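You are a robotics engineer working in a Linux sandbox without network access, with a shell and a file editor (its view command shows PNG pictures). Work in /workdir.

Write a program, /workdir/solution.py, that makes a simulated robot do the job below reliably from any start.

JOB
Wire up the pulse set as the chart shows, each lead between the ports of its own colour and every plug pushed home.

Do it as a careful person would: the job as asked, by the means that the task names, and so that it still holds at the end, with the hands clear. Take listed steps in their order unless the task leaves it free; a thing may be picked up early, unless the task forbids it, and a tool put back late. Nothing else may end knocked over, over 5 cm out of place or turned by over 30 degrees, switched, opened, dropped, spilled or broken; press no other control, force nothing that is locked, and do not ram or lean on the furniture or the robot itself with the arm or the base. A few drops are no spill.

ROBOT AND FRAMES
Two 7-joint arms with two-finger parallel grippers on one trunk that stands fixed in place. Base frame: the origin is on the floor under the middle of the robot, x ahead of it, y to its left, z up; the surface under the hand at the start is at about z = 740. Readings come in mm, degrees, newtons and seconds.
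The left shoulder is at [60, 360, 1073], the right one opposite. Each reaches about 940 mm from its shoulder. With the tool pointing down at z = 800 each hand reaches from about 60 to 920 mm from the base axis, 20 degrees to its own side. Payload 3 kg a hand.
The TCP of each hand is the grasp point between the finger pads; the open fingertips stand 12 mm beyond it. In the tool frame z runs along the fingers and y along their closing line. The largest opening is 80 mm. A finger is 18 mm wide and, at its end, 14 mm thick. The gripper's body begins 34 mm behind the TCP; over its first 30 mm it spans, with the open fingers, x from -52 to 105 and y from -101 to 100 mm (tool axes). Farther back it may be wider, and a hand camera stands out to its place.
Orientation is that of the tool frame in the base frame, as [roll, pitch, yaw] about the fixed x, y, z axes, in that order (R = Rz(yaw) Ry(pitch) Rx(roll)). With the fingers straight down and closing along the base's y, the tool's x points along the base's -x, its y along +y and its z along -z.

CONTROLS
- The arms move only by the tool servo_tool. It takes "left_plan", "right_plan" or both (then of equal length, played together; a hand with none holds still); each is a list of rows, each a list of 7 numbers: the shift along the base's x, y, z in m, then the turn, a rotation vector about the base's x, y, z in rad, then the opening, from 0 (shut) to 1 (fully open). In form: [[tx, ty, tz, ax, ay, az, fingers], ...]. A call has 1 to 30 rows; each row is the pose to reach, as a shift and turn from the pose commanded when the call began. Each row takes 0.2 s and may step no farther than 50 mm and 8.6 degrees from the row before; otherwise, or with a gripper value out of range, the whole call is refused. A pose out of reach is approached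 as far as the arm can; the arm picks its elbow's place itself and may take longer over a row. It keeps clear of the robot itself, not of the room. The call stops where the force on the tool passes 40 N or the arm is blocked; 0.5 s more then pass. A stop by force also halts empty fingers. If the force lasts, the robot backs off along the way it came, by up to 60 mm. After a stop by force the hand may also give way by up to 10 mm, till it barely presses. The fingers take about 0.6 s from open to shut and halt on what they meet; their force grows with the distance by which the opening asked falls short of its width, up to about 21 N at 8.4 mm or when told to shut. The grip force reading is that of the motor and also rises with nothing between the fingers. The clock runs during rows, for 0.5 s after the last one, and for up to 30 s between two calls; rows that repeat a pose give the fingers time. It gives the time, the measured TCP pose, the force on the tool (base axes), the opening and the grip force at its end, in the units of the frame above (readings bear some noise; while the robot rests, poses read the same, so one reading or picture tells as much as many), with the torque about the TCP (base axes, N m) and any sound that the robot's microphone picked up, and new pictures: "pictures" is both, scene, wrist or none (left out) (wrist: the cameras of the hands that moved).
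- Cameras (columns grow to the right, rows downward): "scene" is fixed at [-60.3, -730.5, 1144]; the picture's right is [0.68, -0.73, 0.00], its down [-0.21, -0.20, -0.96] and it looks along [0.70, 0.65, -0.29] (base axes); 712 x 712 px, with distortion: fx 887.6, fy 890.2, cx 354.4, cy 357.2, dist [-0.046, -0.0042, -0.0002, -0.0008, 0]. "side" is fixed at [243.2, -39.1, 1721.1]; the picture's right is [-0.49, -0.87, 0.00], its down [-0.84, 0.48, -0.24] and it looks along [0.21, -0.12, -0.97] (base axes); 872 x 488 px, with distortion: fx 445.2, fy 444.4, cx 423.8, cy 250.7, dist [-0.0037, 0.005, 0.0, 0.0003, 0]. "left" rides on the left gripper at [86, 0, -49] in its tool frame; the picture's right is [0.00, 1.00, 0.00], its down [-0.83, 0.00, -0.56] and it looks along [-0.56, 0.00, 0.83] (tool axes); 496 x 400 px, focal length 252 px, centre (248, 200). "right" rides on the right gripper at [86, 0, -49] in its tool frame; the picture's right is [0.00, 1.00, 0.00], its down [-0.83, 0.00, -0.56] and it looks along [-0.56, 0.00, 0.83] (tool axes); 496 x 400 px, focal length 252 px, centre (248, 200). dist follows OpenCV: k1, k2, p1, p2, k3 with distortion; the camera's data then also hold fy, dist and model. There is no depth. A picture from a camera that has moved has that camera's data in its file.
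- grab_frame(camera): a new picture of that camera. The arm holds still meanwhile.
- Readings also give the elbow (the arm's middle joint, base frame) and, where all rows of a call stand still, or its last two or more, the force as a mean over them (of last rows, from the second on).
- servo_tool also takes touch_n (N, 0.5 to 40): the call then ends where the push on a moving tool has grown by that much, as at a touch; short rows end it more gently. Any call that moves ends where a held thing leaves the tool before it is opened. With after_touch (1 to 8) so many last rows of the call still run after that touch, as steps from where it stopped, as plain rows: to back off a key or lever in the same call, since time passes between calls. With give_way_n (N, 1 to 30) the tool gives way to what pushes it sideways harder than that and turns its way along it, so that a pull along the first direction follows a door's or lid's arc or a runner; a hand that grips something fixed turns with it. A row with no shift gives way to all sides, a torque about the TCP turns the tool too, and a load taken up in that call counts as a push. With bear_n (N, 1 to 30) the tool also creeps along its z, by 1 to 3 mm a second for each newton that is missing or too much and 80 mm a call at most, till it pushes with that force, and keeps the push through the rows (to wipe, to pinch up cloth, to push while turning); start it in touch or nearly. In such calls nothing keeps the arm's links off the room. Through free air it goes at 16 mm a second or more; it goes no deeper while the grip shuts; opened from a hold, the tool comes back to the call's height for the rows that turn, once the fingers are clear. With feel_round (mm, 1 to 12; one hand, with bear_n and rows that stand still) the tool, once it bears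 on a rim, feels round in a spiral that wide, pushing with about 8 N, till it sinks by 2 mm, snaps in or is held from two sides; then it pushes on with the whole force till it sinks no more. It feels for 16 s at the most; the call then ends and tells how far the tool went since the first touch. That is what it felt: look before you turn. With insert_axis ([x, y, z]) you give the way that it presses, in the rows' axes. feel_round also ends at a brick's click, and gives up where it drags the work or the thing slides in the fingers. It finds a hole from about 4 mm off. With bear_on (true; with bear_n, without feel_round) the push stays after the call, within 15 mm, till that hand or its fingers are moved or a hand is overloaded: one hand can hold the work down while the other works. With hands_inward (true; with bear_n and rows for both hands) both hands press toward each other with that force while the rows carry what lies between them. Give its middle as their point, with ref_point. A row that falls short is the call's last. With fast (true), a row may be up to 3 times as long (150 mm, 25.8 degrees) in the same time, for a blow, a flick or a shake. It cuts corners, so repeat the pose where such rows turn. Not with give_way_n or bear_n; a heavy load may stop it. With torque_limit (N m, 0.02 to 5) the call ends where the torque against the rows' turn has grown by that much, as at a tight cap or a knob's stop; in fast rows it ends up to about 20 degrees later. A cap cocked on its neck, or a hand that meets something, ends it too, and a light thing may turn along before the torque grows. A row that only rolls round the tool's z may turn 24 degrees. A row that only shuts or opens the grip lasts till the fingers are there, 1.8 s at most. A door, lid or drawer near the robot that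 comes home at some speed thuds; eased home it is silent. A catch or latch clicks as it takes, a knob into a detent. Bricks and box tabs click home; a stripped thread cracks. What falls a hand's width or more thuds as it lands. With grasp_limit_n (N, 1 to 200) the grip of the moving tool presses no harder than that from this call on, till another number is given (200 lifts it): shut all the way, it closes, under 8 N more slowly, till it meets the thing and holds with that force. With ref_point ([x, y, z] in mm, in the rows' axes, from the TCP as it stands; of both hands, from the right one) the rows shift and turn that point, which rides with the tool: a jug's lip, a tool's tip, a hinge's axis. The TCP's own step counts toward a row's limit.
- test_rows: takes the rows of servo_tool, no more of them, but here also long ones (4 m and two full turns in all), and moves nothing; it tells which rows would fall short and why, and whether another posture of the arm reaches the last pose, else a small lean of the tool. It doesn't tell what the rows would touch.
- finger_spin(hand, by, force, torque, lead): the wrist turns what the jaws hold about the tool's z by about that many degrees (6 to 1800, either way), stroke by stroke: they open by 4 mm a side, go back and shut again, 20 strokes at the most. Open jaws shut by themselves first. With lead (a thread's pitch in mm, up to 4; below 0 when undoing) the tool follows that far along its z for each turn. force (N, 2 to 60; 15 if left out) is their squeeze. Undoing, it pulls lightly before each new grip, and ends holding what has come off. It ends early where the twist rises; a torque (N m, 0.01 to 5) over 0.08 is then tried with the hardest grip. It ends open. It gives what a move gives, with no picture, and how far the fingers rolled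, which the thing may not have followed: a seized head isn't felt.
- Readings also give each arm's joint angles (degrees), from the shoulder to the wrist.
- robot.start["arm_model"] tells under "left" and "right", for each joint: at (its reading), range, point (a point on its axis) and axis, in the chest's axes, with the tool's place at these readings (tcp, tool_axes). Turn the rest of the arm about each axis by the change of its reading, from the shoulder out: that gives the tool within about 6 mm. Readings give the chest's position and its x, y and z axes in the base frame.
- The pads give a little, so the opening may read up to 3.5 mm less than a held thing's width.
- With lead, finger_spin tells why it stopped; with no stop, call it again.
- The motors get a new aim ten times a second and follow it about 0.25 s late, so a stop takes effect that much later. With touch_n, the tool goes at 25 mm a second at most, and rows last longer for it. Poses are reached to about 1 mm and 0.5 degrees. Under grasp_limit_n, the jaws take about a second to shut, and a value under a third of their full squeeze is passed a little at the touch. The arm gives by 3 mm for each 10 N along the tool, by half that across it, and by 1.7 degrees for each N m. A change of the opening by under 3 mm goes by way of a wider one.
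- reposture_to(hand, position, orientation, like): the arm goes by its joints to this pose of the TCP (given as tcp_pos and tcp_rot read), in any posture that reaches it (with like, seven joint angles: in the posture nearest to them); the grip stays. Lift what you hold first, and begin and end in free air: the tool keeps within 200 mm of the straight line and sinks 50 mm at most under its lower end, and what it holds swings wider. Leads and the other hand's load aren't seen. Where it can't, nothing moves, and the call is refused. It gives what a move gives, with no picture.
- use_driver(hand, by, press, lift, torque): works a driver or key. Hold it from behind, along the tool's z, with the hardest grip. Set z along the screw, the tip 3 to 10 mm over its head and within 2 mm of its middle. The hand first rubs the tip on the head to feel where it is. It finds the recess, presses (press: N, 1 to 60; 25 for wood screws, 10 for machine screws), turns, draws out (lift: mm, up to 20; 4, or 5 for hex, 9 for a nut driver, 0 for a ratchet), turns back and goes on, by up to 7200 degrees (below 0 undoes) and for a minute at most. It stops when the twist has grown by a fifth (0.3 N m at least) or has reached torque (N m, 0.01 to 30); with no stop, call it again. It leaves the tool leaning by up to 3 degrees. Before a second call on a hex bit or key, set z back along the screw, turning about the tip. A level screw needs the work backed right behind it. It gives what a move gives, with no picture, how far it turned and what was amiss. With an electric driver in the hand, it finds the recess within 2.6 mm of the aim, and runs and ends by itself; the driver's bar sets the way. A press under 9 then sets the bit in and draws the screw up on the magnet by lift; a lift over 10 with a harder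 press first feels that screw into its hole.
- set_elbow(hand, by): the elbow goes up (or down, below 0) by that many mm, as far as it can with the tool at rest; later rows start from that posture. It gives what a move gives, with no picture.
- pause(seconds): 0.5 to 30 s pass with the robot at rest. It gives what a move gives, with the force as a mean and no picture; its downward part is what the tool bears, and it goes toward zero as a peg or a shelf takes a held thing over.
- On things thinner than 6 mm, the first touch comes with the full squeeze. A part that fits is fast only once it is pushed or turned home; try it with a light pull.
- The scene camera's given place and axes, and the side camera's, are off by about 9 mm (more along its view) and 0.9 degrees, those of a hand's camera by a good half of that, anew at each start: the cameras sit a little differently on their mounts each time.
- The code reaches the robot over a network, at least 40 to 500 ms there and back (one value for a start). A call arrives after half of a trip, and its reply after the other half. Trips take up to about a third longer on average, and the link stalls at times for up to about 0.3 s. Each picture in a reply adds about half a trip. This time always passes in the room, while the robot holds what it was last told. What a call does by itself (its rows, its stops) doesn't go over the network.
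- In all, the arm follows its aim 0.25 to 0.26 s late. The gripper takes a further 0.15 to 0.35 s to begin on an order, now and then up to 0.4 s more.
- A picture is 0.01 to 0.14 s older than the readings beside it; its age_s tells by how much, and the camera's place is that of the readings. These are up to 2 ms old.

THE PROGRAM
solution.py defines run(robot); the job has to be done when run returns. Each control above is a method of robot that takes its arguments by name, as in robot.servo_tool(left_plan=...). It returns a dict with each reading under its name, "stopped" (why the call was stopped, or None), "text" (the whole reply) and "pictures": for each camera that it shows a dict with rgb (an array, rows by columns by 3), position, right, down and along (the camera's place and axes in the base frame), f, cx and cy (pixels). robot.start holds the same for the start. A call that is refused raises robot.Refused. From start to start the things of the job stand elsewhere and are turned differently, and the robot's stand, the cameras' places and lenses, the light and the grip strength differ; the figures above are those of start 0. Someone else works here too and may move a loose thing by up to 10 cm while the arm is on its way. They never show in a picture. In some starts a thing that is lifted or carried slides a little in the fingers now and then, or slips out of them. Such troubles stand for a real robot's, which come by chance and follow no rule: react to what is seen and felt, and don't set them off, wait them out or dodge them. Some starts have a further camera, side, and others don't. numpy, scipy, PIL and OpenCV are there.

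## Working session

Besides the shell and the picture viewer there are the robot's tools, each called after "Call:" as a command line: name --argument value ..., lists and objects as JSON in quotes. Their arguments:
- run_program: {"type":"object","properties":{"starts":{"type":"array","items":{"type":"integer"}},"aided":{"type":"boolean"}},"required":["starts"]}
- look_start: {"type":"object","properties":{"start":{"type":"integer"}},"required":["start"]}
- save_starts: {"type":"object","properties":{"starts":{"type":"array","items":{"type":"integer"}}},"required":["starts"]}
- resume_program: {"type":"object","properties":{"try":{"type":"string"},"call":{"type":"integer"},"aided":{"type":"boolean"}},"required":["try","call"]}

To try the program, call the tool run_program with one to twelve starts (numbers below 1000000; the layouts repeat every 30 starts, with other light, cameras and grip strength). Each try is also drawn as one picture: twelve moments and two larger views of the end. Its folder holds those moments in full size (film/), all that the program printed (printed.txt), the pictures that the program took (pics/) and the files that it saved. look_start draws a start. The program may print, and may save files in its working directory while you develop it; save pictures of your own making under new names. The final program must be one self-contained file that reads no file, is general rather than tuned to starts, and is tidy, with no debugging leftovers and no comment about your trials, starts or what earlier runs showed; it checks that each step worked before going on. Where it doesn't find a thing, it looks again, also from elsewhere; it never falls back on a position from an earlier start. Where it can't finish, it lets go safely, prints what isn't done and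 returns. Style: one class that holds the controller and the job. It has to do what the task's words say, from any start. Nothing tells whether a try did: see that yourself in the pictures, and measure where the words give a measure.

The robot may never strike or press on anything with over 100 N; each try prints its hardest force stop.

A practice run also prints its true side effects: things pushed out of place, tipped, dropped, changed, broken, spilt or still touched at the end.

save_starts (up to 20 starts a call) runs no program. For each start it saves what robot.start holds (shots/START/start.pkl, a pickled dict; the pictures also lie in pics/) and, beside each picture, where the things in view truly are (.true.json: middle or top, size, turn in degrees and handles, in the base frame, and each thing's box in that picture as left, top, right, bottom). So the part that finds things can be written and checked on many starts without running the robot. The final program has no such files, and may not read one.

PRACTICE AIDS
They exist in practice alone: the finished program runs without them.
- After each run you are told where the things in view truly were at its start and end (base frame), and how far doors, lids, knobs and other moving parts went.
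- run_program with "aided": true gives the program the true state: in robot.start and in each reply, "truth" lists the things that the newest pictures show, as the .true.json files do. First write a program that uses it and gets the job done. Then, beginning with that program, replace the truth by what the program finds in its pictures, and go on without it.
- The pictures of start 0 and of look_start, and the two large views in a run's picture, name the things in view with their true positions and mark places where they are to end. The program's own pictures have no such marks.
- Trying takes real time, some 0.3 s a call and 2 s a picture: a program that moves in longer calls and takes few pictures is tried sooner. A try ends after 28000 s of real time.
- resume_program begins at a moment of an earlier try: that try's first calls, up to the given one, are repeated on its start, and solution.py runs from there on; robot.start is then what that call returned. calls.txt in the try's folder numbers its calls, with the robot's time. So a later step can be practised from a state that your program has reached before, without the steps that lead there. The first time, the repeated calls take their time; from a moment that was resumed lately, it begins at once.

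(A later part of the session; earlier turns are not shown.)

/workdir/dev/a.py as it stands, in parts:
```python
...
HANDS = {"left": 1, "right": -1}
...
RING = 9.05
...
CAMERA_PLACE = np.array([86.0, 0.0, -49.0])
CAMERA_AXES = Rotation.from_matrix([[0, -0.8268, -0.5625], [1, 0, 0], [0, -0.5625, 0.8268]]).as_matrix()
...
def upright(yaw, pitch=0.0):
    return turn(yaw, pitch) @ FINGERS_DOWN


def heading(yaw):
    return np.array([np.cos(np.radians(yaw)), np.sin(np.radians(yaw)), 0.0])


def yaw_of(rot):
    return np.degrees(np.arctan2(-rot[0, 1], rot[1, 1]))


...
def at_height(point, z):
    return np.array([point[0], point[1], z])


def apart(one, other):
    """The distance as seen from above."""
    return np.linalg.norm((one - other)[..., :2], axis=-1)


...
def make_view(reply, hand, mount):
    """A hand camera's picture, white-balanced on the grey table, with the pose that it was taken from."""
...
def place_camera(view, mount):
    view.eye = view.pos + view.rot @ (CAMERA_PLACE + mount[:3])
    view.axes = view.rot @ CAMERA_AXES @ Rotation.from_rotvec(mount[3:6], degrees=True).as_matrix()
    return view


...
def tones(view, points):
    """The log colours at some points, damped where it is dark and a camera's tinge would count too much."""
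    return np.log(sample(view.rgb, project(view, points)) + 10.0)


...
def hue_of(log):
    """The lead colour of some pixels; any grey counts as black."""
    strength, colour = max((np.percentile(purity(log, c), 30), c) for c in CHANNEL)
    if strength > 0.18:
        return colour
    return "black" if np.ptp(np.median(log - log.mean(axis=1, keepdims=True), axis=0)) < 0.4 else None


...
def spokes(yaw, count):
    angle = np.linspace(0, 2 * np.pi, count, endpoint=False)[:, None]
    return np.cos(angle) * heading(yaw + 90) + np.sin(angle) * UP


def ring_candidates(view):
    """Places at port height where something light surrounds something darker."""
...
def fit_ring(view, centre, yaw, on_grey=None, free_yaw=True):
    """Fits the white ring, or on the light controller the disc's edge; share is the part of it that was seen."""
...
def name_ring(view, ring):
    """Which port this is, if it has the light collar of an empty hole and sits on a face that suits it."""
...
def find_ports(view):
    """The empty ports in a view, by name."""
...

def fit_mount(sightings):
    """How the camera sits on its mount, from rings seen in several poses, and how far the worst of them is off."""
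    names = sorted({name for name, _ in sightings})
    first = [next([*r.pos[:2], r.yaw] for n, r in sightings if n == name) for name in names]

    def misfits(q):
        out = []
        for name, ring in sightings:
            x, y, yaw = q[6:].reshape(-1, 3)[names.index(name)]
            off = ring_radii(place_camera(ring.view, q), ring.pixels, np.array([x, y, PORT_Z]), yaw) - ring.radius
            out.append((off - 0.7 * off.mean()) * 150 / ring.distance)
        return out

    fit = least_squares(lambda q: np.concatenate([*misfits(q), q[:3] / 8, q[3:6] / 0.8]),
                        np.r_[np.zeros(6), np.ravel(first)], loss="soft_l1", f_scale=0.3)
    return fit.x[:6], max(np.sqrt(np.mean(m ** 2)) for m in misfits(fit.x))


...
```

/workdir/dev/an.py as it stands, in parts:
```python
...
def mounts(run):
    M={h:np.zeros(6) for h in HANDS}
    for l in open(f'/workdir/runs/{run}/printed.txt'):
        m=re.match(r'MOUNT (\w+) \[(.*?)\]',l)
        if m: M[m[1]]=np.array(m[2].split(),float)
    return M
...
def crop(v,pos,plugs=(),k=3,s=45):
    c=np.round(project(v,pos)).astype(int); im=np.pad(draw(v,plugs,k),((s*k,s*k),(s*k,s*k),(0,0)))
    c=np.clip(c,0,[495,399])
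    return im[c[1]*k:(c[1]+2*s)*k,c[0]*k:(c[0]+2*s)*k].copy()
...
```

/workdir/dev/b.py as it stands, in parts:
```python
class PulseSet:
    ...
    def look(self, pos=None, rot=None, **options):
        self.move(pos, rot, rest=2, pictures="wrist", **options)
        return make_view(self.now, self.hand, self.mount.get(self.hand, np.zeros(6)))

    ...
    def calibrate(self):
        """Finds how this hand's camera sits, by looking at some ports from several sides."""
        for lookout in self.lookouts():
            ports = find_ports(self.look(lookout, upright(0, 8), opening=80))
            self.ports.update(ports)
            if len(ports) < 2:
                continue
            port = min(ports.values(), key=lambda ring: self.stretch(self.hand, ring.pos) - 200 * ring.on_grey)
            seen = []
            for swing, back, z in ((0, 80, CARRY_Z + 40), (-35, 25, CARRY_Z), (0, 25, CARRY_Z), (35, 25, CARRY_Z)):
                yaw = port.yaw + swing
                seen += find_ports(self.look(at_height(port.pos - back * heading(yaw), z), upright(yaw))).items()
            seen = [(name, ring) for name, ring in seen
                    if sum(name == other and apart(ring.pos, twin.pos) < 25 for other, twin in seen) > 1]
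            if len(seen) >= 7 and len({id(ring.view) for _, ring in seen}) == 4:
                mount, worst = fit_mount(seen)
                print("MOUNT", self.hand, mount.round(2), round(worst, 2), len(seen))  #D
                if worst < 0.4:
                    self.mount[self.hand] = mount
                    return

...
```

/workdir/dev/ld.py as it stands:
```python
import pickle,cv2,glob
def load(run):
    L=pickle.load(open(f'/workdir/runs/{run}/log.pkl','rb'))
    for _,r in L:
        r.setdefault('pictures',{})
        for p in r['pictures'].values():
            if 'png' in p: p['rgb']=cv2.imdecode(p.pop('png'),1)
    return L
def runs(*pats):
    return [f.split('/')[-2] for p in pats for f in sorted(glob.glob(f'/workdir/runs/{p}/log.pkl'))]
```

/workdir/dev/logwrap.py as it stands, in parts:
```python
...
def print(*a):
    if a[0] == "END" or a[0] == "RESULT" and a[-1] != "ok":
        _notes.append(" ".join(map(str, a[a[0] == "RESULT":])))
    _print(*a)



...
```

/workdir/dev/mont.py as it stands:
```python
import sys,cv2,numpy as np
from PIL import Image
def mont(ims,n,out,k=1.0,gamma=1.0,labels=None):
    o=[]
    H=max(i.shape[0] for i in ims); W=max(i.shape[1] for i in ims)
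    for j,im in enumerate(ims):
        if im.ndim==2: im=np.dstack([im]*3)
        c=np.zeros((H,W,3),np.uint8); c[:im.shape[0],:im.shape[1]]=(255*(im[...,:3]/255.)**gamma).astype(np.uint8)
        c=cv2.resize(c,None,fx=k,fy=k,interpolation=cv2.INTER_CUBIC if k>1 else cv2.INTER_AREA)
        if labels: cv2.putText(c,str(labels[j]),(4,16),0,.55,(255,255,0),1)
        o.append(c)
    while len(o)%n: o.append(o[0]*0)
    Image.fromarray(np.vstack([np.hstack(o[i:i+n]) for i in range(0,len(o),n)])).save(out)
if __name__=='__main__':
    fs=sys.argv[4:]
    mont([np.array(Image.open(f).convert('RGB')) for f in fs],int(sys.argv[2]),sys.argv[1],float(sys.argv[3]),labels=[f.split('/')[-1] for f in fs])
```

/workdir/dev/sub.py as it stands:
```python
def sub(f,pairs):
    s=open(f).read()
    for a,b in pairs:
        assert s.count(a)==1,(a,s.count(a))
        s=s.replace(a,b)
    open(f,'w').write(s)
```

Call:
run_program --starts '[6000,6001,6002,6003,6004,6005,6006,6007,6008,6009]'

```text
start 6000: the program ran to its end; ended at 564 s after 236 calls; force stops 0; side effects: none; picture: runs/042_start6000/film.png
truly, at the start (base frame, mm): black lead middle [455.0, 14.0, 743.0]; black plug middle [534.0, -53.0, 746.0], turned -103.0 degrees; black plug middle [556.0, 38.0, 746.0], turned -103.0 degrees; blue lead middle [342.0, 54.0, 742.0]; blue plug middle [465.0, -95.0, 746.0], turned -101.0 degrees; blue plug middle [511.0, 149.0, 746.0], turned -101.0 degrees; orange lead middle [399.0, -288.0, 742.0]; orange plug middle [531.0, -146.0, 746.0], turned -83.0 degrees; orange plug middle [561.0, -394.0, 746.0], turned -83.0 degrees; green lead middle [392.0, -270.0, 743.0]; green plug middle [472.0, -200.0, 746.0], turned -75.0 degrees; green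 plug middle [495.0, -290.0, 746.0], turned -75.0 degrees; tone speaker middle [625.0, -274.0, 765.0], turned -100.0 degrees; battery pack middle [678.0, 46.0, 763.0], turned -92.0 degrees; orange palm pad middle [700.0, -404.0, 770.0], turned -94.0 degrees; pulse controller middle [680.0, -114.0, 765.0], turned -84.0 degrees
truly, at the end (base frame, mm): black lead middle [516.0, -3.0, 754.0]; black plug middle [610.0, -50.0, 766.0], turned -85.0 degrees; black plug middle [603.0, 49.0, 766.0], turned -92.0 degrees; blue lead middle [482.0, 29.0, 749.0]; blue plug middle [616.0, -96.0, 766.0], turned -84.0 degrees; blue plug middle [642.0, 149.0, 766.0], turned -79.0 degrees; orange lead middle [474.0, -274.0, 749.0]; orange plug middle [620.0, -141.0, 766.0], turned -85.0 degrees; orange plug middle [625.0, -398.0, 766.0], turned -94.0 degrees; green lead middle [507.0, -208.0, 753.0]; green plug middle [624.0, -187.0, 766.0], turned -85.0 degrees; green plug middle [571.0, -265.0, 766.0], turned -100.0 degrees; purple peg middle [370.0, 399.0, 761.0], turned 90.0 degrees; green peg middle [330.0, 399.0, 761.0], turned 90.0 degrees; red peg middle [370.0, 363.0, 761.0], turned 90.0 degrees; bear board middle [470.0, 590.0, 754.0], turned -90.0 degrees

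start 6001: the program ran to its end; ended at 650 s after 248 calls; force stops 0; side effects: none; picture: runs/042_start6001/film.png
truly, at the start (base frame, mm): black lead middle [404.0, -25.0, 743.0]; black plug middle [499.0, -66.0, 746.0], turned -87.0 degrees; black plug middle [494.0, 27.0, 746.0], turned -87.0 degrees; blue lead middle [455.0, 106.0, 743.0]; blue plug middle [581.0, -41.0, 746.0], turned -99.0 degrees; blue plug middle [621.0, 205.0, 746.0], turned -99.0 degrees; orange lead middle [385.0, -258.0, 742.0]; orange plug middle [506.0, -108.0, 746.0], turned -79.0 degrees; orange plug middle [555.0, -352.0, 746.0], turned -79.0 degrees; green lead middle [496.0, -92.0, 743.0]; green plug middle [601.0, -83.0, 746.0], turned -112.0 degrees; green plug middle [567.0, -170.0, 746.0], turned -112.0 degrees; battery pack middle [712.0, 104.0, 763.0], turned -87.0 degrees; blue palm pad middle [780.0, 213.0, 770.0], turned -82.0 degrees; pulse controller middle [734.0, -61.0, 765.0], turned -82.0 degrees; orange palm pad middle [711.0, -348.0, 770.0], turned -100.0 degrees
truly, at the end (base frame, mm): black lead middle [563.0, 35.0, 754.0]; black plug middle [667.0, -1.0, 766.0], turned -83.0 degrees; black plug middle [638.0, 100.0, 766.0], turned -87.0 degrees; blue lead middle [546.0, 106.0, 749.0]; blue plug middle [674.0, -47.0, 766.0], turned -84.0 degrees; blue plug middle [705.0, 202.0, 766.0], turned -82.0 degrees; orange lead middle [508.0, -215.0, 748.0]; orange plug middle [679.0, -92.0, 766.0], turned -84.0 degrees; orange plug middle [634.0, -334.0, 766.0], turned -100.0 degrees; green lead middle [591.0, -180.0, 752.0]; green plug middle [684.0, -138.0, 766.0], turned -84.0 degrees; green plug middle [680.0, -237.0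, 766.0], turned -92.0 degrees; purple peg middle [420.0, 449.0, 761.0], turned 90.0 degrees; green peg middle [380.0, 449.0, 761.0], turned 90.0 degrees; red peg middle [420.0, 413.0, 761.0], turned 90.0 degrees; pink peg middle [380.0, 413.0, 761.0], turned 90.0 degrees

start 6002: the program ran to its end; ended at 554 s after 236 calls; force stops 0; side effects: none; picture: runs/042_start6002/film.png
truly, at the start (base frame, mm): black lead middle [489.0, 41.0, 743.0]; black plug middle [586.0, 6.0, 746.0], turned -83.0 degrees; black plug middle [575.0, 98.0, 746.0], turned -83.0 degrees; blue lead middle [412.0, 74.0, 741.0]; blue plug middle [541.0, -69.0, 746.0], turned -98.0 degrees; blue plug middle [575.0, 177.0, 746.0], turned -98.0 degrees; orange lead middle [466.0, -211.0, 742.0]; orange plug middle [631.0, -89.0, 746.0], turned -99.0 degrees; orange plug middle [593.0, -335.0, 746.0], turned -99.0 degrees; green lead middle [519.0, -234.0, 743.0]; green plug middle [577.0, -146.0, 746.0], turned -60.0 degrees; green plug middle [624.0, -226.0, 746.0], turned -60.0 degrees; orange palm pad middle [760.0, -343.0, 770.0], turned -88.0 degrees; tone speaker middle [756.0, -233.0, 765.0], turned -96.0 degrees; battery pack middle [750.0, 84.0, 763.0], turned -91.0 degrees; blue palm pad middle [752.0, 211.0, 770.0], turned -69.0 degrees
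truly, at the end (base frame, mm): black lead middle [589.0, 42.0, 753.0]; black plug middle [685.0, -3.0, 766.0], turned -95.0 degrees; black plug middle [675.0, 85.0, 766.0], turned -91.0 degrees; blue lead middle [531.0, 57.0, 749.0]; blue plug middle [682.0, -49.0, 766.0], turned -96.0 degrees; blue plug middle [679.0, 182.0, 766.0], turned -69.0 degrees; orange lead middle [536.0, -233.0, 749.0]; orange plug middle [677.0, -95.0, 766.0], turned -96.0 degrees; orange plug middle [684.0, -346.0, 766.0], turned -87.0 degrees; green lead middle [594.0, -186.0, 753.0]; green plug middle [673.0, -140.0, 766.0], turned -96.0 degrees; green plug middle [701.0, -228.0, 766.0], turned -95.0 degrees; green peg middle [430.0, 449.0, 761.0], turned 90.0 degrees; purple peg middle [470.0, 449.0, 761.0], turned 90.0 degrees; pink peg middle [430.0, 413.0, 761.0], turned 90.0 degrees; red peg middle [470.0, 413.0, 761.0], turned 90.0 degrees

start 6003: the program ran to its end; ended at 648 s after 248 calls; force stops 0; side effects: none; picture: runs/042_start6003/film.png
truly, at the start (base frame, mm): black lead middle [504.0, 5.0, 744.0]; black plug middle [604.0, -23.0, 746.0], turned -79.0 degrees; black plug middle [585.0, 69.0, 746.0], turned -78.0 degrees; blue lead middle [528.0, 109.0, 742.0]; blue plug middle [683.0, -8.0, 746.0], turned -87.0 degrees; blue plug middle [670.0, 241.0, 746.0], turned -87.0 degrees; orange lead middle [533.0, -167.0, 742.0]; orange plug middle [681.0, -43.0, 746.0], turned -90.0 degrees; orange plug middle [681.0, -292.0, 746.0], turned -90.0 degrees; green lead middle [598.0, -186.0, 743.0]; green plug middle [700.0, -159.0, 746.0], turned -101.0 degrees; green plug middle [682.0, -250.0, 746.0], turned -101.0 degrees; orange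 palm pad middle [803.0, -294.0, 770.0], turned -81.0 degrees; tone speaker middle [801.0, -184.0, 765.0], turned -82.0 degrees; yellow peg middle [520.0, 391.0, 761.0], turned 90.0 degrees; blue palm pad middle [806.0, 263.0, 770.0], turned -67.0 degrees
truly, at the end (base frame, mm): black lead middle [660.0, 89.0, 753.0]; black plug middle [750.0, 48.0, 766.0], turned -96.0 degrees; black plug middle [752.0, 125.0, 766.0], turned -86.0 degrees; blue lead middle [591.0, 103.0, 749.0]; blue plug middle [747.0, 2.0, 766.0], turned -97.0 degrees; blue plug middle [735.0, 232.0, 766.0], turned -67.0 degrees; orange lead middle [590.0, -180.0, 749.0]; orange plug middle [741.0, -43.0, 766.0], turned -97.0 degrees; orange plug middle [726.0, -307.0, 766.0], turned -81.0 degrees; green lead middle [650.0, -144.0, 753.0]; green plug middle [736.0, -89.0, 766.0], turned -97.0 degrees; green plug middle [747.0, -192.0, 766.0], turned -82.0 degrees; pink peg middle [480.0, 463.0, 761.0], turned 90.0 degrees; green peg middle [480.0, 499.0, 761.0], turned 90.0 degrees; orange peg middle [480.0, 427.0, 761.0], turned 90.0 degrees; red peg middle [520.0, 463.0, 761.0], turned 90.0 degrees

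start 6004: the program ran to its end; ended at 796 s after 296 calls; force stops 0; side effects: none; picture: runs/042_start6004/film.png
truly, at the start (base frame, mm): black lead middle [363.0, 151.0, 743.0]; black plug middle [453.0, 101.0, 746.0], turned -92.0 degrees; black plug middle [457.0, 194.0, 746.0], turned -92.0 degrees; blue lead middle [317.0, 129.0, 743.0]; blue plug middle [495.0, 57.0, 746.0], turned -79.0 degrees; blue plug middle [421.0, 292.0, 746.0], turned -72.0 degrees; orange lead middle [313.0, -101.0, 743.0]; orange plug middle [473.0, 4.0, 746.0], turned -94.0 degrees; orange plug middle [446.0, -242.0, 746.0], turned -97.0 degrees; green lead middle [299.0, 23.0, 745.0]; green plug middle [391.0, 71.0, 746.0], turned -92.0 degrees; green plug middle [396.0, -23.0, 746.0], turned -90.0 degrees; tone speaker middle [618.0, -136.0, 765.0], turned -94.0 degrees; blue palm pad middle [615.0, 302.0, 770.0], turned -90.0 degrees; orange palm pad middle [654.0, -255.0, 770.0], turned -96.0 degrees; battery pack middle [589.0, 196.0, 763.0], turned -80.0 degrees
truly, at the end (base frame, mm): black lead middle [447.0, 130.0, 753.0]; black plug middle [555.0, 104.0, 765.0], turned -96.0 degrees; black plug middle [517.0, 184.0, 767.0], turned -80.0 degrees; blue lead middle [401.0, 159.0, 749.0]; blue plug middle [552.0, 58.0, 766.0], turned -96.0 degrees; blue plug middle [539.0, 303.0, 766.0], turned -90.0 degrees; orange lead middle [421.0, -96.0, 749.0]; orange plug middle [547.0, 13.0, 766.0], turned -97.0 degrees; orange plug middle [577.0, -248.0, 766.0], turned -96.0 degrees; green lead middle [459.0, -81.0, 753.0]; green plug middle [542.0, -33.0, 766.0], turned -97.0 degrees; green plug middle [561.0, -131.0, 766.0], turned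 -94.0 degrees; bear arm middle [393.0, 500.0, 748.0], turned -86.0 degrees; white peg middle [320.0, 477.0, 761.0], turned 90.0 degrees; red peg middle [320.0, 513.0, 761.0], turned 90.0 degrees; yellow peg middle [320.0, 441.0, 761.0], turned 90.0 degrees
green lead, controller end: the plug did not click
blue lead, controller end: no loose plug lies where one was seen
blue lead, controller end: the plug was hemmed in

start 6005: the program ran to its end; ended at 751 s after 249 calls; force stops 0; side effects: none; picture: runs/042_start6005/film.png
truly, at the start (base frame, mm): black lead middle [459.0, 201.0, 743.0]; black plug middle [531.0, 127.0, 746.0], turned -109.0 degrees; black plug middle [562.0, 215.0, 746.0], turned -109.0 degrees; blue lead middle [367.0, 131.0, 742.0]; blue plug middle [541.0, 47.0, 746.0], turned -76.0 degrees; blue plug middle [479.0, 288.0, 746.0], turned -76.0 degrees; orange lead middle [406.0, -138.0, 742.0]; orange plug middle [546.0, -5.0, 746.0], turned -87.0 degrees; orange plug middle [561.0, -254.0, 746.0], turned -87.0 degrees; green lead middle [523.0, -65.0, 743.0]; green plug middle [620.0, -23.0, 746.0], turned -93.0 degrees; green plug middle [615.0, -116.0, 746.0], turned -93.0 degrees; yellow peg middle [420.0, 441.0, 761.0], turned 90.0 degrees; battery pack middle [709.0, 183.0, 763.0], turned -91.0 degrees; white peg middle [420.0, 477.0, 761.0], turned 90.0 degrees; blue peg middle [380.0, 441.0, 761.0], turned 90.0 degrees
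truly, at the end (base frame, mm): black lead middle [560.0, 138.0, 754.0]; black plug middle [667.0, 103.0, 766.0], turned -95.0 degrees; black plug middle [633.0, 183.0, 766.0], turned -91.0 degrees; blue lead middle [548.0, 186.0, 749.0]; blue plug middle [664.0, 58.0, 766.0], turned -96.0 degrees; blue plug middle [728.0, 303.0, 766.0], turned -81.0 degrees; orange lead middle [501.0, -105.0, 749.0]; orange plug middle [660.0, 12.0, 766.0], turned -96.0 degrees; orange plug middle [638.0, -228.0, 766.0], turned -96.0 degrees; green lead middle [564.0, -86.0, 753.0]; green plug middle [655.0, -34.0, 766.0], turned -96.0 degrees; green plug middle [658.0, -136.0, 766.0], turned -84.0 degrees; white peg middle [420.0, 477.0, 761.0], turned 90.0 degrees; red peg middle [420.0, 513.0, 761.0], turned 90.0 degrees; yellow peg middle [420.0, 441.0, 761.0], turned 90.0 degrees; orange peg middle [380.0, 477.0, 761.0], turned 90.0 degrees

start 6006: the program ran to its end; ended at 564 s after 238 calls; force stops 0; side effects: none; picture: runs/042_start6006/film.png
truly, at the start (base frame, mm): black lead middle [501.0, 174.0, 743.0]; black plug middle [588.0, 119.0, 746.0], turned -95.0 degrees; black plug middle [597.0, 212.0, 746.0], turned -95.0 degrees; blue lead middle [451.0, 137.0, 742.0]; blue plug middle [624.0, 51.0, 746.0], turned -77.0 degrees; blue plug middle [566.0, 293.0, 746.0], turned -77.0 degrees; orange lead middle [437.0, -116.0, 742.0]; orange plug middle [579.0, 15.0, 746.0], turned -87.0 degrees; orange plug middle [591.0, -234.0, 746.0], turned -87.0 degrees; green lead middle [512.0, -122.0, 743.0]; green plug middle [609.0, -81.0, 746.0], turned -94.0 degrees; green plug middle [604.0, -174.0, 746.0], turned -94.0 degrees;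 yellow peg middle [470.0, 441.0, 761.0], turned 90.0 degrees; blue peg middle [430.0, 441.0, 761.0], turned 90.0 degrees; white peg middle [470.0, 477.0, 761.0], turned 90.0 degrees; orange peg middle [430.0, 477.0, 761.0], turned 90.0 degrees
truly, at the end (base frame, mm): black lead middle [591.0, 152.0, 753.0]; black plug middle [678.0, 92.0, 766.0], turned -90.0 degrees; black plug middle [683.0, 195.0, 766.0], turned -102.0 degrees; blue lead middle [528.0, 170.0, 749.0]; blue plug middle [680.0, 46.0, 766.0], turned -91.0 degrees; blue plug middle [672.0, 300.0, 766.0], turned -86.0 degrees; orange lead middle [534.0, -103.0, 749.0]; orange plug middle [679.0, 0.0, 766.0], turned -91.0 degrees; orange plug middle [689.0, -222.0, 766.0], turned -106.0 degrees; green lead middle [593.0, -93.0, 753.0]; green plug middle [677.0, -46.0, 766.0], turned -91.0 degrees; green plug middle [696.0, -130.0, 766.0], turned -90.0 degrees; orange peg middle [430.0, 477.0, 761.0], turned 90.0 degrees; pink peg middle [430.0, 513.0, 761.0], turned 90.0 degrees; blue peg middle [430.0, 441.0, 761.0], turned 90.0 degrees; white peg middle [470.0, 477.0, 761.0], turned 90.0 degrees

start 6007: the program ran to its end; ended at 635 s after 240 calls; force stops 0; side effects: none; picture: runs/042_start6007/film.png
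truly, at the start (base frame, mm): black lead middle [481.0, 104.0, 743.0]; black plug middle [563.0, 40.0, 746.0], turned -101.0 degrees; black plug middle [581.0, 131.0, 746.0], turned -101.0 degrees; blue lead middle [372.0, 47.0, 742.0]; blue plug middle [540.0, -49.0, 746.0], turned -80.0 degrees; blue plug middle [495.0, 196.0, 746.0], turned -80.0 degrees; orange lead middle [459.0, -207.0, 742.0]; orange plug middle [612.0, -90.0, 746.0], turned -93.0 degrees; orange plug middle [601.0, -338.0, 746.0], turned -93.0 degrees; green lead middle [516.0, -220.0, 743.0]; green plug middle [603.0, -160.0, 746.0], turned -82.0 degrees; green plug middle [616.0, -253.0, 746.0], turned -82.0 degrees; orange palm pad middle [717.0, -341.0, 770.0], turned -95.0 degrees; tone speaker middle [731.0, -224.0, 765.0], turned -83.0 degrees; pulse controller middle [715.0, -63.0, 765.0], turned -87.0 degrees; battery pack middle [725.0, 87.0, 763.0], turned -92.0 degrees
truly, at the end (base frame, mm): black lead middle [558.0, 46.0, 753.0]; black plug middle [647.0, 2.0, 766.0], turned -86.0 degrees; black plug middle [651.0, 90.0, 766.0], turned -92.0 degrees; blue lead middle [503.0, 75.0, 749.0]; blue plug middle [652.0, -44.0, 766.0], turned -86.0 degrees; blue plug middle [650.0, 197.0, 766.0], turned -83.0 degrees; orange lead middle [498.0, -207.0, 749.0]; orange plug middle [655.0, -90.0, 766.0], turned -87.0 degrees; orange plug middle [640.0, -335.0, 766.0], turned -95.0 degrees; green lead middle [574.0, -195.0, 753.0]; green plug middle [658.0, -136.0, 766.0], turned -87.0 degrees; green plug middle [676.0, -231.0, 766.0], turned -83.0 degrees; purple peg middle [420.0, 449.0, 761.0], turned 90.0 degrees; green peg middle [380.0, 449.0, 761.0], turned 90.0 degrees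; red peg middle [420.0, 413.0, 761.0], turned 90.0 degrees; pink peg middle [380.0, 413.0, 761.0], turned 90.0 degrees

start 6008: the program ran to its end; ended at 1029 s after 332 calls; force stops 0; side effects: none; picture: runs/042_start6008/film.png
truly, at the start (base frame, mm): black lead middle [434.0, 152.0, 743.0]; black plug middle [520.0, 95.0, 746.0], turned -97.0 degrees; black plug middle [531.0, 188.0, 746.0], turned -97.0 degrees; blue lead middle [324.0, 130.0, 743.0]; blue plug middle [464.0, -4.0, 746.0], turned -92.0 degrees; blue plug middle [480.0, 244.0, 746.0], turned -94.0 degrees; orange lead middle [371.0, -76.0, 742.0]; orange plug middle [560.0, -34.0, 746.0], turned -118.0 degrees; orange plug middle [444.0, -254.0, 746.0], turned -118.0 degrees; green lead middle [440.0, -162.0, 743.0]; green plug middle [520.0, -93.0, 746.0], turned -76.0 degrees; green plug middle [543.0, -183.0, 746.0], turned -76.0 degrees; blue palm pad middle [667.0, 266.0, 770.0], turned -85.0 degrees; orange palm pad middle [660.0, -289.0, 770.0], turned -96.0 degrees; battery pack middle [675.0, 144.0, 763.0], turned -87.0 degrees; tone speaker middle [659.0, -179.0, 765.0], turned -98.0 degrees
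truly, at the end (base frame, mm): black lead middle [514.0, 94.0, 754.0]; black plug middle [609.0, 57.0, 766.0], turned -88.0 degrees; black plug middle [602.0, 140.0, 767.0], turned -87.0 degrees; blue lead middle [454.0, 126.0, 749.0]; blue plug middle [612.0, 12.0, 766.0], turned -89.0 degrees; blue plug middle [591.0, 260.0, 766.0], turned -85.0 degrees; orange lead middle [454.0, -129.0, 749.0]; orange plug middle [613.0, -34.0, 766.0], turned -90.0 degrees; orange plug middle [583.0, -281.0, 766.0], turned -96.0 degrees; green lead middle [514.0, -118.0, 753.0]; green plug middle [614.0, -80.0, 766.0], turned -89.0 degrees; green plug middle [603.0, -170.0, 766.0], turned -99.0 degrees; red peg middle [370.0, 463.0, 761.0], turned 90.0 degrees; purple peg middle [370.0, 499.0, 761.0], turned 90.0 degrees; white peg middle [370.0, 427.0, 761.0], turned 90.0 degrees; bear arm middle [443.0, 450.0, 748.0], turned -86.0 degrees
blue lead, controller end: something lay on the plug or beside it

start 6009: the program ran to its end; ended at 753 s after 255 calls; force stops 0; side effects: none; picture: runs/042_start6009/film.png
truly, at the start (base frame, mm): black lead middle [391.0, -38.0, 744.0]; black plug middle [492.0, -59.0, 746.0], turned -75.0 degrees; black plug middle [467.0, 31.0, 746.0], turned -75.0 degrees; blue lead middle [413.0, 76.0, 742.0]; blue plug middle [576.0, -28.0, 746.0], turned -83.0 degrees; blue plug middle [544.0, 219.0, 746.0], turned -83.0 degrees; orange lead middle [368.0, -291.0, 742.0]; orange plug middle [509.0, -159.0, 746.0], turned -87.0 degrees; orange plug middle [522.0, -408.0, 746.0], turned -87.0 degrees; green lead middle [443.0, -280.0, 743.0]; green plug middle [517.0, -204.0, 746.0], turned -70.0 degrees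; green plug middle [548.0, -292.0, 746.0], turned -70.0 degrees; orange palm pad middle [699.0, -399.0, 770.0], turned -89.0 degrees; blue palm pad middle [664.0, 163.0, 770.0], turned -79.0 degrees; tone speaker middle [656.0, -289.0, 765.0], turned -86.0 degrees; battery pack middle [686.0, 40.0, 763.0], turned -90.0 degrees
truly, at the end (base frame, mm): black lead middle [524.0, -25.0, 757.0]; black plug middle [615.0, -56.0, 766.0], turned -86.0 degrees; black plug middle [611.0, 39.0, 766.0], turned -89.0 degrees; blue lead middle [459.0, 39.0, 749.0]; blue plug middle [620.0, -102.0, 766.0], turned -86.0 degrees; blue plug middle [591.0, 148.0, 766.0], turned -79.0 degrees; orange lead middle [476.0, -288.0, 749.0]; orange plug middle [623.0, -147.0, 766.0], turned -86.0 degrees; orange plug middle [623.0, -399.0, 766.0], turned -89.0 degrees; green lead middle [522.0, -242.0, 753.0]; green plug middle [626.0, -193.0, 766.0], turned -86.0 degrees; green plug middle [604.0, -292.0, 766.0], turned -85.0 degrees; purple peg middle [370.0, 399.0, 761.0], turned 90.0 degrees; green peg middle [330.0, 399.0, 761.0], turned 90.0 degrees; red peg middle [370.0, 363.0, 761.0], turned 90.0 degrees; bear board middle [470.0, 590.0, 754.0], turned -90.0 degrees
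blue lead, controller end: the plug was hemmed in
```

View /workdir/runs/042_start6008/film.png

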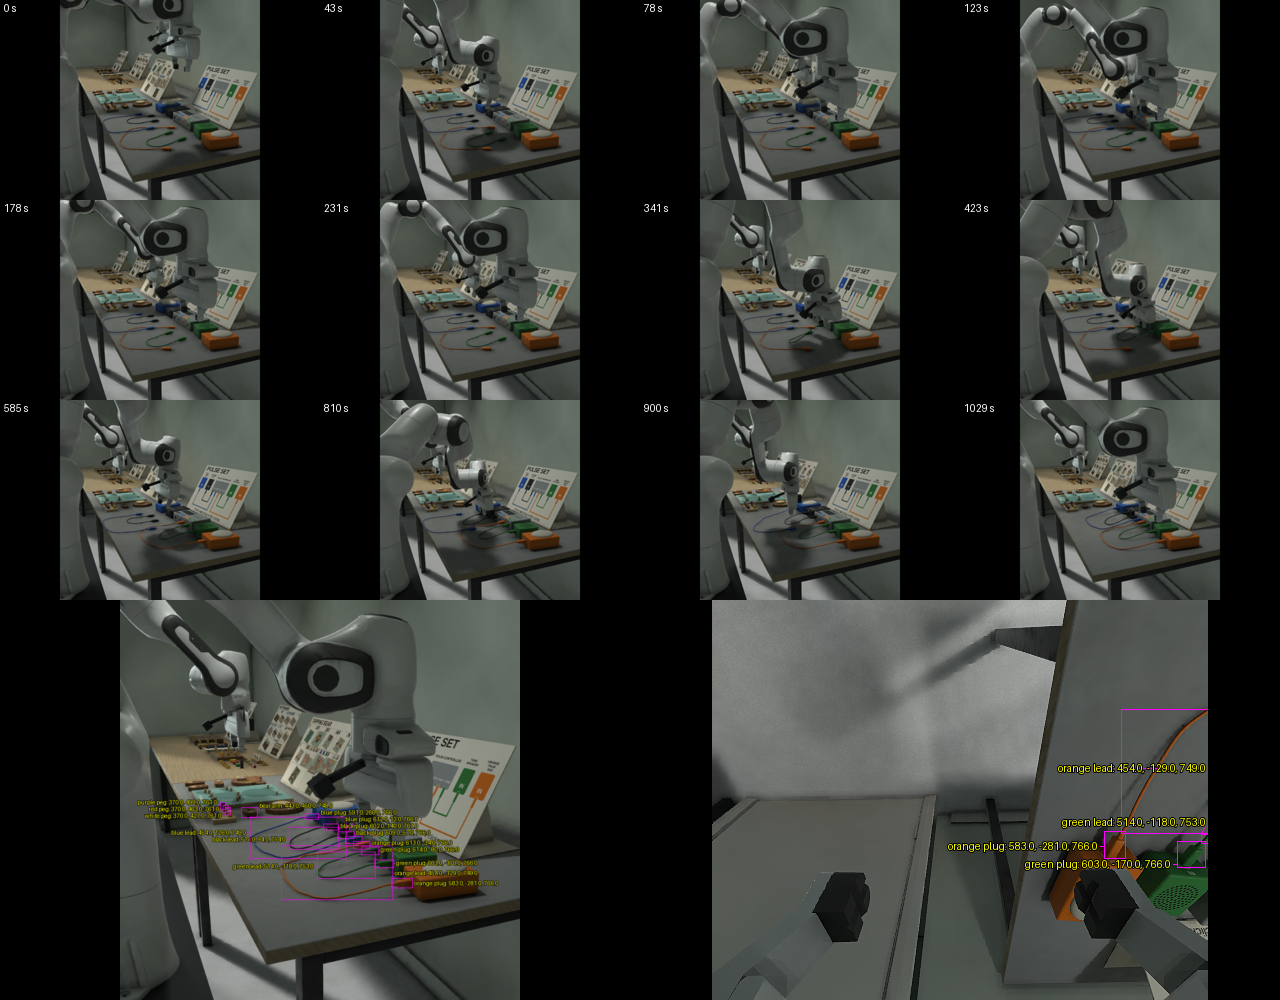

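```bash
cd /workdir/runs/042_start6008; ls pics | grep png | tr '\n' ' ' | sed 's/.png//g; s/_left/l/g; s/_right/r/g'
```

```text
000l 000r 000_scene 000_side 004r 005r 007r 008r 010r 011r 013r 015r 019l 020l 022l 023l 025l 026l 028l 029l 031l 032l 034l 036l 037l 039l 040l 042l 043l 045l 046l 048l 049l 051l 052l 054l 055l 057l 058l 060l 061l 063l 064l 066l 067l 069l 070l 072l 073l 075l 076l 078l 079l 080l 082l 083l 084l 086l 087l 088l 090l 091l 094r 096r 100r 103r 105r 124r 125r 127r 132r 134r 136r 156r 158r 162r 164r 166r 185r 186r 188r 193r 195r 197r 214r 215r 216r 218r 219r 220r 221r 222r 224r 225r 226r 227r 228r 229r 231r 232r 233r 234r 235r 236r 238r 239r 240r 241r 243r 248r 250r 252r 270r 271r 273r 277r 279r 281r 298r 300r 304r 306r 309r 326r 327r 330r 334r 338r 350r 351r 353r 355r 359r 361r 363r 381r 382r 383r 
```

```bash
cd /workdir/dev; export OMP_NUM_THREADS=1; cat ../runs/042_start6008/pics/019_left.json; cat > pv.py <<'E'
from an import *
import json,glob
from PIL import Image
def pview(f,mount=np.zeros(6)):
    j=json.load(open(f[:-4]+'.json')); h='left' if 'left' in f else 'right'
    ax=Rotation.from_matrix(np.array([j['right'],j['down'],j['along']]).T).as_matrix()
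    rot=ax@CAMERA_AXES.T; pos=np.array(j['position'])-rot@CAMERA_PLACE
    r={'pictures':{h:dict(j,rgb=np.array(Image.open(f).convert('RGB')))},h+'_tcp_pos':pos,h+'_tcp_rot':Rotation.from_matrix(rot).as_euler('xyz',degrees=True)}
    return make_view(r,h,mount)
def pics(run,h): return sorted(glob.glob(f'/workdir/runs/{run}/pics/*_{h}.png'))[1:]
E
python3 - <<'E'
from pv import *
fs=pics('042_start6008','left')[:15]; V=[pview(f) for f in fs]; P=[find_ports(v) for v in V]
for f,v,p in zip(fs,V,P): print(f[-12:],v.pos.round(),round(yaw_of(v.rot)),[(n[0][:3]+n[1][0],r.pos[:2].round(),round(r.yaw),round(r.share,2)) for n,r in p.items()])
for i in (1,6,11):
    seen=[x for p in P[i:i+4] for x in p.items()]
    if len(seen)>3: m,w=fit_mount(seen); print(len(seen),m.round(2),round(w,2))
mont([np.array(Image.open(f).convert('RGB')) for f in fs[:6]],3,'m.png',.85,1)
E
```

```text
{"position": [503.5, 98.7, 950.9], "right": [-0.0036, 1.0, 0.0031], "down": [0.8966, 0.0018, 0.4429], "along": [0.4429, 0.0043, -0.8966], "f": 251.8, "cx": 248.0, "cy": 200.0, "age_s": 0.044}019_left.png [582.  99. 890.] 0 [('bluc', array([628.,  -2.]), 3, 0.96)]
020_left.png [582. 289. 891.] 0 []
022_left.png [485. 103. 890.] 0 [('bluc', array([639.,  -2.]), 4, 1.0)]
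023_left.png [491. 290. 892.] 0 []
025_left.png [634.  98. 890.] 0 []
026_left.png [639. 291. 892.] 0 []
028_left.png [591. -20. 842.] 0 []
029_left.png [593. 109. 840.] 0 []
031_left.png [595. 243. 842.] 0 []
032_left.png [591. 369. 842.] 0 []
034_left.png [535. -19. 839.] 0 []
036_left.png [535. 108. 842.] 0 []
037_left.png [538. 237. 841.] 0 []
039_left.png [537. 372. 839.] 0 []
040_left.png [547. -18. 894.] 0 [('orac', array([633., -39.]), 2, 1.0), ('bluc', array([631.,  12.]), 2, 1.0), ('grec', array([635., -90.]), 3, 1.0)]
```

View /workdir/dev/m.png

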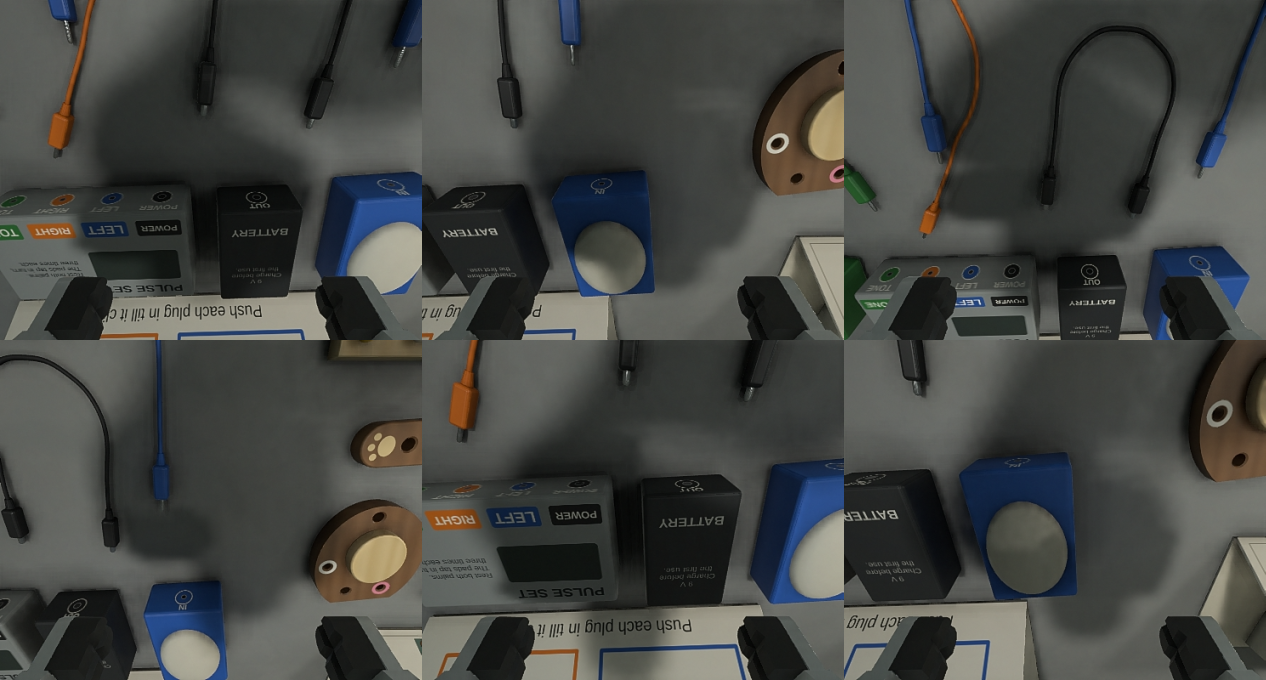

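```bash
cd /workdir/dev; export OMP_NUM_THREADS=1; cat > an18.py <<'E'
from pv import *
ims=[]
for n in sys.argv[2:]:
    v=pview(f'/workdir/runs/{sys.argv[1]}/pics/{n}.png'); print(n)
    for c,y in ring_candidates(v)[:8]:
        r=fit_ring(v,c,y)
        if not r or r.share<.6: continue
        d=spokes(r.yaw,24); C=[tones(v,r.pos+d*q) for q in (2.9,6,RING)]+[tones(v,r.pos+d[d[:,2]<.6]*12.5)]
        collar,disc,line,face=(l.min(1) for l in C)
        print(' ',r.pos[:2].round(),round(r.yaw),'grey' if r.on_grey else 'box ','share %.2f/%.2f sw %.1f'%(r.share,.72+r.distance/1800,r.swell),name_ring(v,r),hue_of(C[1]),hue_of(C[3]),'collar %.2f line %.2f contrast %.2f'%(np.percentile(collar-disc,25),np.median(line)-np.median(face),np.median(face)-np.median(disc)))
        ims.append(crop(v,r.pos,(),3,22))
mont(ims,9,'m.png')
E
python3 an18.py 042_start6008 019_left 022_left 036_left 037_left
```

```text
019_left
  [629. -53.] 3 grey share 0.98/0.87 sw 0.8 None orange black collar 0.30 line -0.31 contrast 0.88
  [626.  50.] 2 grey share 1.00/0.85 sw 0.8 None black black collar -0.14 line -0.38 contrast 0.91
  [628.  -2.] 3 grey share 0.96/0.86 sw 0.8 ('blue', 'controller') blue black collar 0.43 line -0.32 contrast 0.73
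  [ 632. -104.] 3 grey share 0.92/0.89 sw 0.8 None green black collar 0.25 line -0.17 contrast 0.64
  [542. -25.] -16 grey share 0.60/0.85 sw -0.7 None orange black collar -0.47 line -0.35 contrast 0.92
  [510. 189.] -61 grey share 0.60/0.83 sw 0.1 None black black collar -0.58 line -0.13 contrast 0.44
022_left
  [639.  -2.] 4 grey share 1.00/0.89 sw 0.8 ('blue', 'controller') blue black collar 0.60 line -0.28 contrast 0.86
  [634.  53.] -31 grey share 0.69/0.89 sw -0.7 None black black collar 0.03 line 0.05 contrast 1.03
  [533. 181.] 46 grey share 0.67/0.85 sw -0.7 None black black collar -0.19 line -0.22 contrast 0.52
  [568. -38.] -19 grey share 0.62/0.88 sw -0.7 None orange black collar -0.23 line -0.12 contrast 0.91
036_left
  [643. -61.] 4 grey share 1.00/0.88 sw 1.0 None orange black collar 0.56 line -0.80 contrast 1.06
  [636.  49.] -16 grey share 0.73/0.85 sw -0.2 None black black collar -0.42 line 0.30 contrast 0.95
  [706.  52.] -25 grey share 0.60/0.88 sw -0.6 None black black collar -0.10 line -0.02 contrast 0.89
037_left
```

View /workdir/dev/m.png

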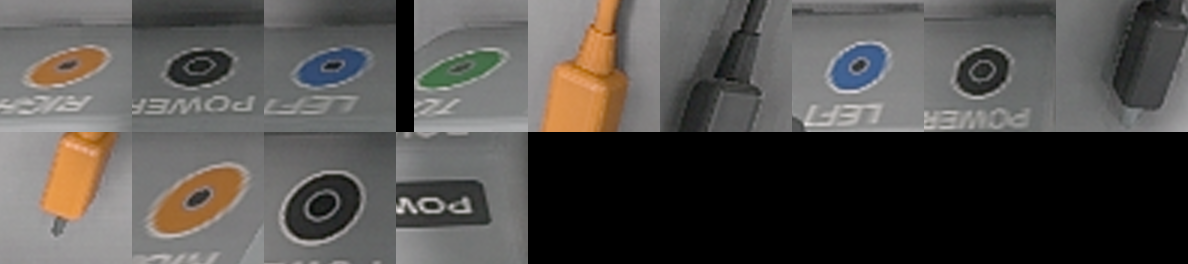

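```bash
cd /workdir/dev; export OMP_NUM_THREADS=1; python3 - <<'E'
from pv import *
M={}
for r in runs('02*','03*'):
    for h,m in mounts(r).items():
        if m.any(): M[r.split('_')[1],h]=m
M=np.array(list(M.values())); C=np.c_[M[:,:3]@CAMERA_AXES,M[:,2],M[:,3:6]]
print(len(M),'sd',C.std(0).round(1),'min',C.min(0).round(1),'max',C.max(0).round(1))
for n in ('019','020','022','034','036','037','042','043','045','046'):
    v=pview(f'/workdir/runs/042_start6008/pics/{n}_left.png')
    print(n,v.pos[2].round(),[len(find_ports(place_camera(v,np.r_[s*CAMERA_AXES[:,2],0,0,0]))) for s in (-6,0,6,12,18,24,30,36,42)])
E
```

```text
152 sd [2.9 3.  5.8 4.9 0.3 0.3 0.4] min [ -6.9  -6.9 -13.5 -12.   -0.7  -0.9  -0.9] max [ 6.9  6.5 14.4 11.2  1.   0.8  0.9]
019 890.0 [0, 1, 3, 3, 5, 5, 5, 5, 4]
020 891.0 [0, 0, 1, 2, 2, 2, 2, 0, 0]
022 890.0 [0, 1, 2, 4, 4, 5, 5, 5, 3]
034 839.0 [0, 0, 1, 4, 5, 5, 5, 4, 1]
036 842.0 [0, 0, 1, 1, 4, 4, 4, 2, 1]
037 841.0 [0, 0, 0, 1, 1, 1, 1, 0, 0]
042 861.0 [0, 0, 2, 4, 5, 5, 5, 5, 4]
043 821.0 [0, 0, 0, 0, 2, 2, 3, 3, 0]
045 821.0 [0, 0, 0, 2, 3, 3, 4, 2, 0]
046 822.0 [0, 0, 0, 0, 4, 4, 4, 2, 0]
```

```bash
cd /workdir/dev; export OMP_NUM_THREADS=1; python3 - <<'E'
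from sub import sub
sub('a.py',[('''def fit_mount(sightings):
''','''def rough_mount(view):
    """A first guess of how far forward the camera sits: about where it finds the most ports."""
    mounts = np.outer(np.arange(-36, 37, 9), np.r_[CAMERA_AXES[:, 2], 0, 0, 0])
    counts = np.array([len(find_ports(place_camera(view, mount))) for mount in mounts])
    return np.average(mounts, axis=0, weights=counts ** 2 + 0.001)


def fit_mount(sightings, guess):
'''),('np.r_[np.zeros(6), np.ravel(first)]','np.r_[guess, np.ravel(first)]')])
sub('b.py',[('''            ports = find_ports(self.look(lookout, upright(0, 8), opening=80))
''','''            view = self.look(lookout, upright(0, 8), opening=80)
            guess = rough_mount(view)
            ports = find_ports(place_camera(view, guess))
'''),('''                seen += find_ports(self.look(at_height(port.pos - back * heading(yaw), z), upright(yaw))).items()
''','''                view = self.look(at_height(port.pos - back * heading(yaw), z), upright(yaw))
                seen += find_ports(place_camera(view, guess)).items()
'''),('fit_mount(seen)','fit_mount(seen, guess)')])
E
cat > t_rough.py <<'E'
from pv import *
import time
def test(tag,views,old):
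    t=time.time();g=rough_mount(views[0]);t=time.time()-t
    n0=len(find_ports(place_camera(views[0],g)))
    seen=[x for v in views[1:] for x in find_ports(place_camera(v,g)).items()]
    seen=[(n,r) for n,r in seen if sum(n==o and apart(r.pos,w.pos)<25 for o,w in seen)>1]
    m,w=fit_mount(seen,g)
    print(tag,'n0',n0,'n',len(seen),'views',len({id(r.view) for _,r in seen}),'worst %.2f'%w,'rough %.1f fit %.1f'%(g[2],m[2]),'d %.2f'%np.abs(m-old)[:3].max(),'t %.1f'%t,flush=True)
part=int(sys.argv[1])
if part==0: test('6008',[pview(f'/workdir/runs/042_start6008/pics/{n}_left.png') for n in ('040','042','043','045','046')],np.zeros(6))
for run in runs('031*','034*','035*','038*')[part::2]:
    L=load(run);M=mounts(run)
    for h in HANDS:
        V=[make_view(r,h,np.zeros(6)) for t,r in L[1:] if 'calibrate' in t and h in r['pictures']]
        test(run+' '+h+' %d'%len(V),V[-5:],M[h])
E
(python3 t_rough.py 0 > r0.txt 2>&1 &  python3 t_rough.py 1 > r1.txt 2>&1; wait); head -2 r0.txt; cat r0.txt r1.txt | wc -l
```

```text
Still running in the background as job /tmp/bash_jobs.1000/3e53cee64366 (pid 8407).
```

```bash
cd /workdir/dev; head -1 r0.txt; cat r0.txt r1.txt | python3 -c "
import sys,numpy as np
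R=[l.split() for l in sys.stdin][1:]
A=np.array([[float(r[r.index(k)+1]) for k in ('n0','n','views','worst','rough','fit','d','t')] for r in R])
print(len(A),'min',A.min(0),'max',A.max(0),'rough-fit',(A[:,4]-A[:,5]).mean().round(1),(A[:,4]-A[:,5]).std().round(1))
print('calibration pictures used',np.unique([r[2] for r in R],return_counts=True))
for key in (A[:,1],-abs(A[:,4]-A[:,5]),-A[:,6]):
    for i in np.argsort(key)[:4]: print(' '.join(R[i]))
    print()
"
```

```text
6008 n0 6 n 13 views 4 worst 0.15 rough 19.0 fit 20.1 d 20.08 t 8.6
84 min [  2.     7.     4.     0.09  -8.5  -13.     0.     7.7 ] max [ 6.   17.    4.    0.35 12.9   8.6   1.25 12.4 ] rough-fit 3.4 3.3
calibration pictures used (array(['5', '6', '7', '9'], dtype='<U1'), array([60,  3, 19,  2]))
035_start3009 left 5 n0 2 n 7 views 4 worst 0.09 rough -3.7 fit -0.4 d 0.03 t 9.9
038_start3026 right 9 n0 2 n 7 views 4 worst 0.14 rough -5.0 fit -8.0 d 0.03 t 9.1
035_start3007 left 5 n0 3 n 7 views 4 worst 0.17 rough 2.2 fit -1.3 d 0.01 t 9.5
035_start3021 left 5 n0 2 n 7 views 4 worst 0.18 rough 4.6 fit 2.2 d 0.04 t 9.7

035_start3014 right 5 n0 2 n 13 views 4 worst 0.17 rough 7.4 fit -7.5 d 0.56 t 10.1
035_start3009 right 5 n0 4 n 12 views 4 worst 0.27 rough 8.7 fit -5.4 d 0.35 t 8.8
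034_start3000 right 5 n0 4 n 14 views 4 worst 0.15 rough 3.3 fit -9.9 d 0.19 t 9.0
035_start3021 right 7 n0 4 n 12 views 4 worst 0.16 rough 4.4 fit -7.2 d 0.24 t 8.8

038_start3026 left 5 n0 4 n 11 views 4 worst 0.21 rough 8.7 fit 5.0 d 1.25 t 8.6
038_start3025 right 5 n0 4 n 15 views 4 worst 0.19 rough -3.4 fit -13.0 d 1.03 t 8.9
034_start98 right 5 n0 5 n 11 views 4 worst 0.22 rough 12.9 fit 6.4 d 0.63 t 9.1
038_start3008 left 5 n0 6 n 16 views 4 worst 0.23 rough 5.9 fit 2.3 d 0.58 t 10.1
```

```bash
cd /workdir/dev; export OMP_NUM_THREADS=1; cat > t_rough2.py <<'E'
from pv import *
part=int(sys.argv[1]);n=0
for run in runs('031*','034*','035*','038*')[part::2]:
    L=load(run)
    P={(m[1],m[2]):np.array(m[3].split(),float) for l in open(f'/workdir/runs/{run}/printed.txt') if (m:=re.match(r"CONNECT \('(\w+)', '(\w+)'\) \w+ \[.*?\] \S+ \[(.*?)\]",l))}
    for h in HANDS:
        V=[make_view(r,h,np.zeros(6)) for t,r in L[1:] if 'calibrate' in t and h in r['pictures']]
        for v in V[:-5][:2]:
            n+=1
            for s in np.arange(-36,37,9):
                for name,r in find_ports(place_camera(v,np.r_[s*CAMERA_AXES[:,2],0,0,0])).items():
                    if apart(r.pos,P[name])>60: print('FALSE',run,h,s,name,r.pos.round(),P[name])
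print(n,'views')
E
(python3 t_rough2.py 0 &  python3 t_rough2.py 1; wait); ls ../shots | sort -n | tr '\n' ' '; ls ../shots/0 ../shots/0/pics
```

```text
19 views
26 views
0 1 2 3 4 5 6 7 8 9 10 11 12 13 14 15 16 17 18 19 20 21 22 23 24 25 26 27 28 29 ../shots/0:
pics
start.pkl

../shots/0/pics:
000_left.json
000_left.png
000_left.true.json
000_right.json
000_right.png
000_right.true.json
000_scene.json
000_scene.png
000_scene.true.json
000_side.json
000_side.png
000_side.true.json
```

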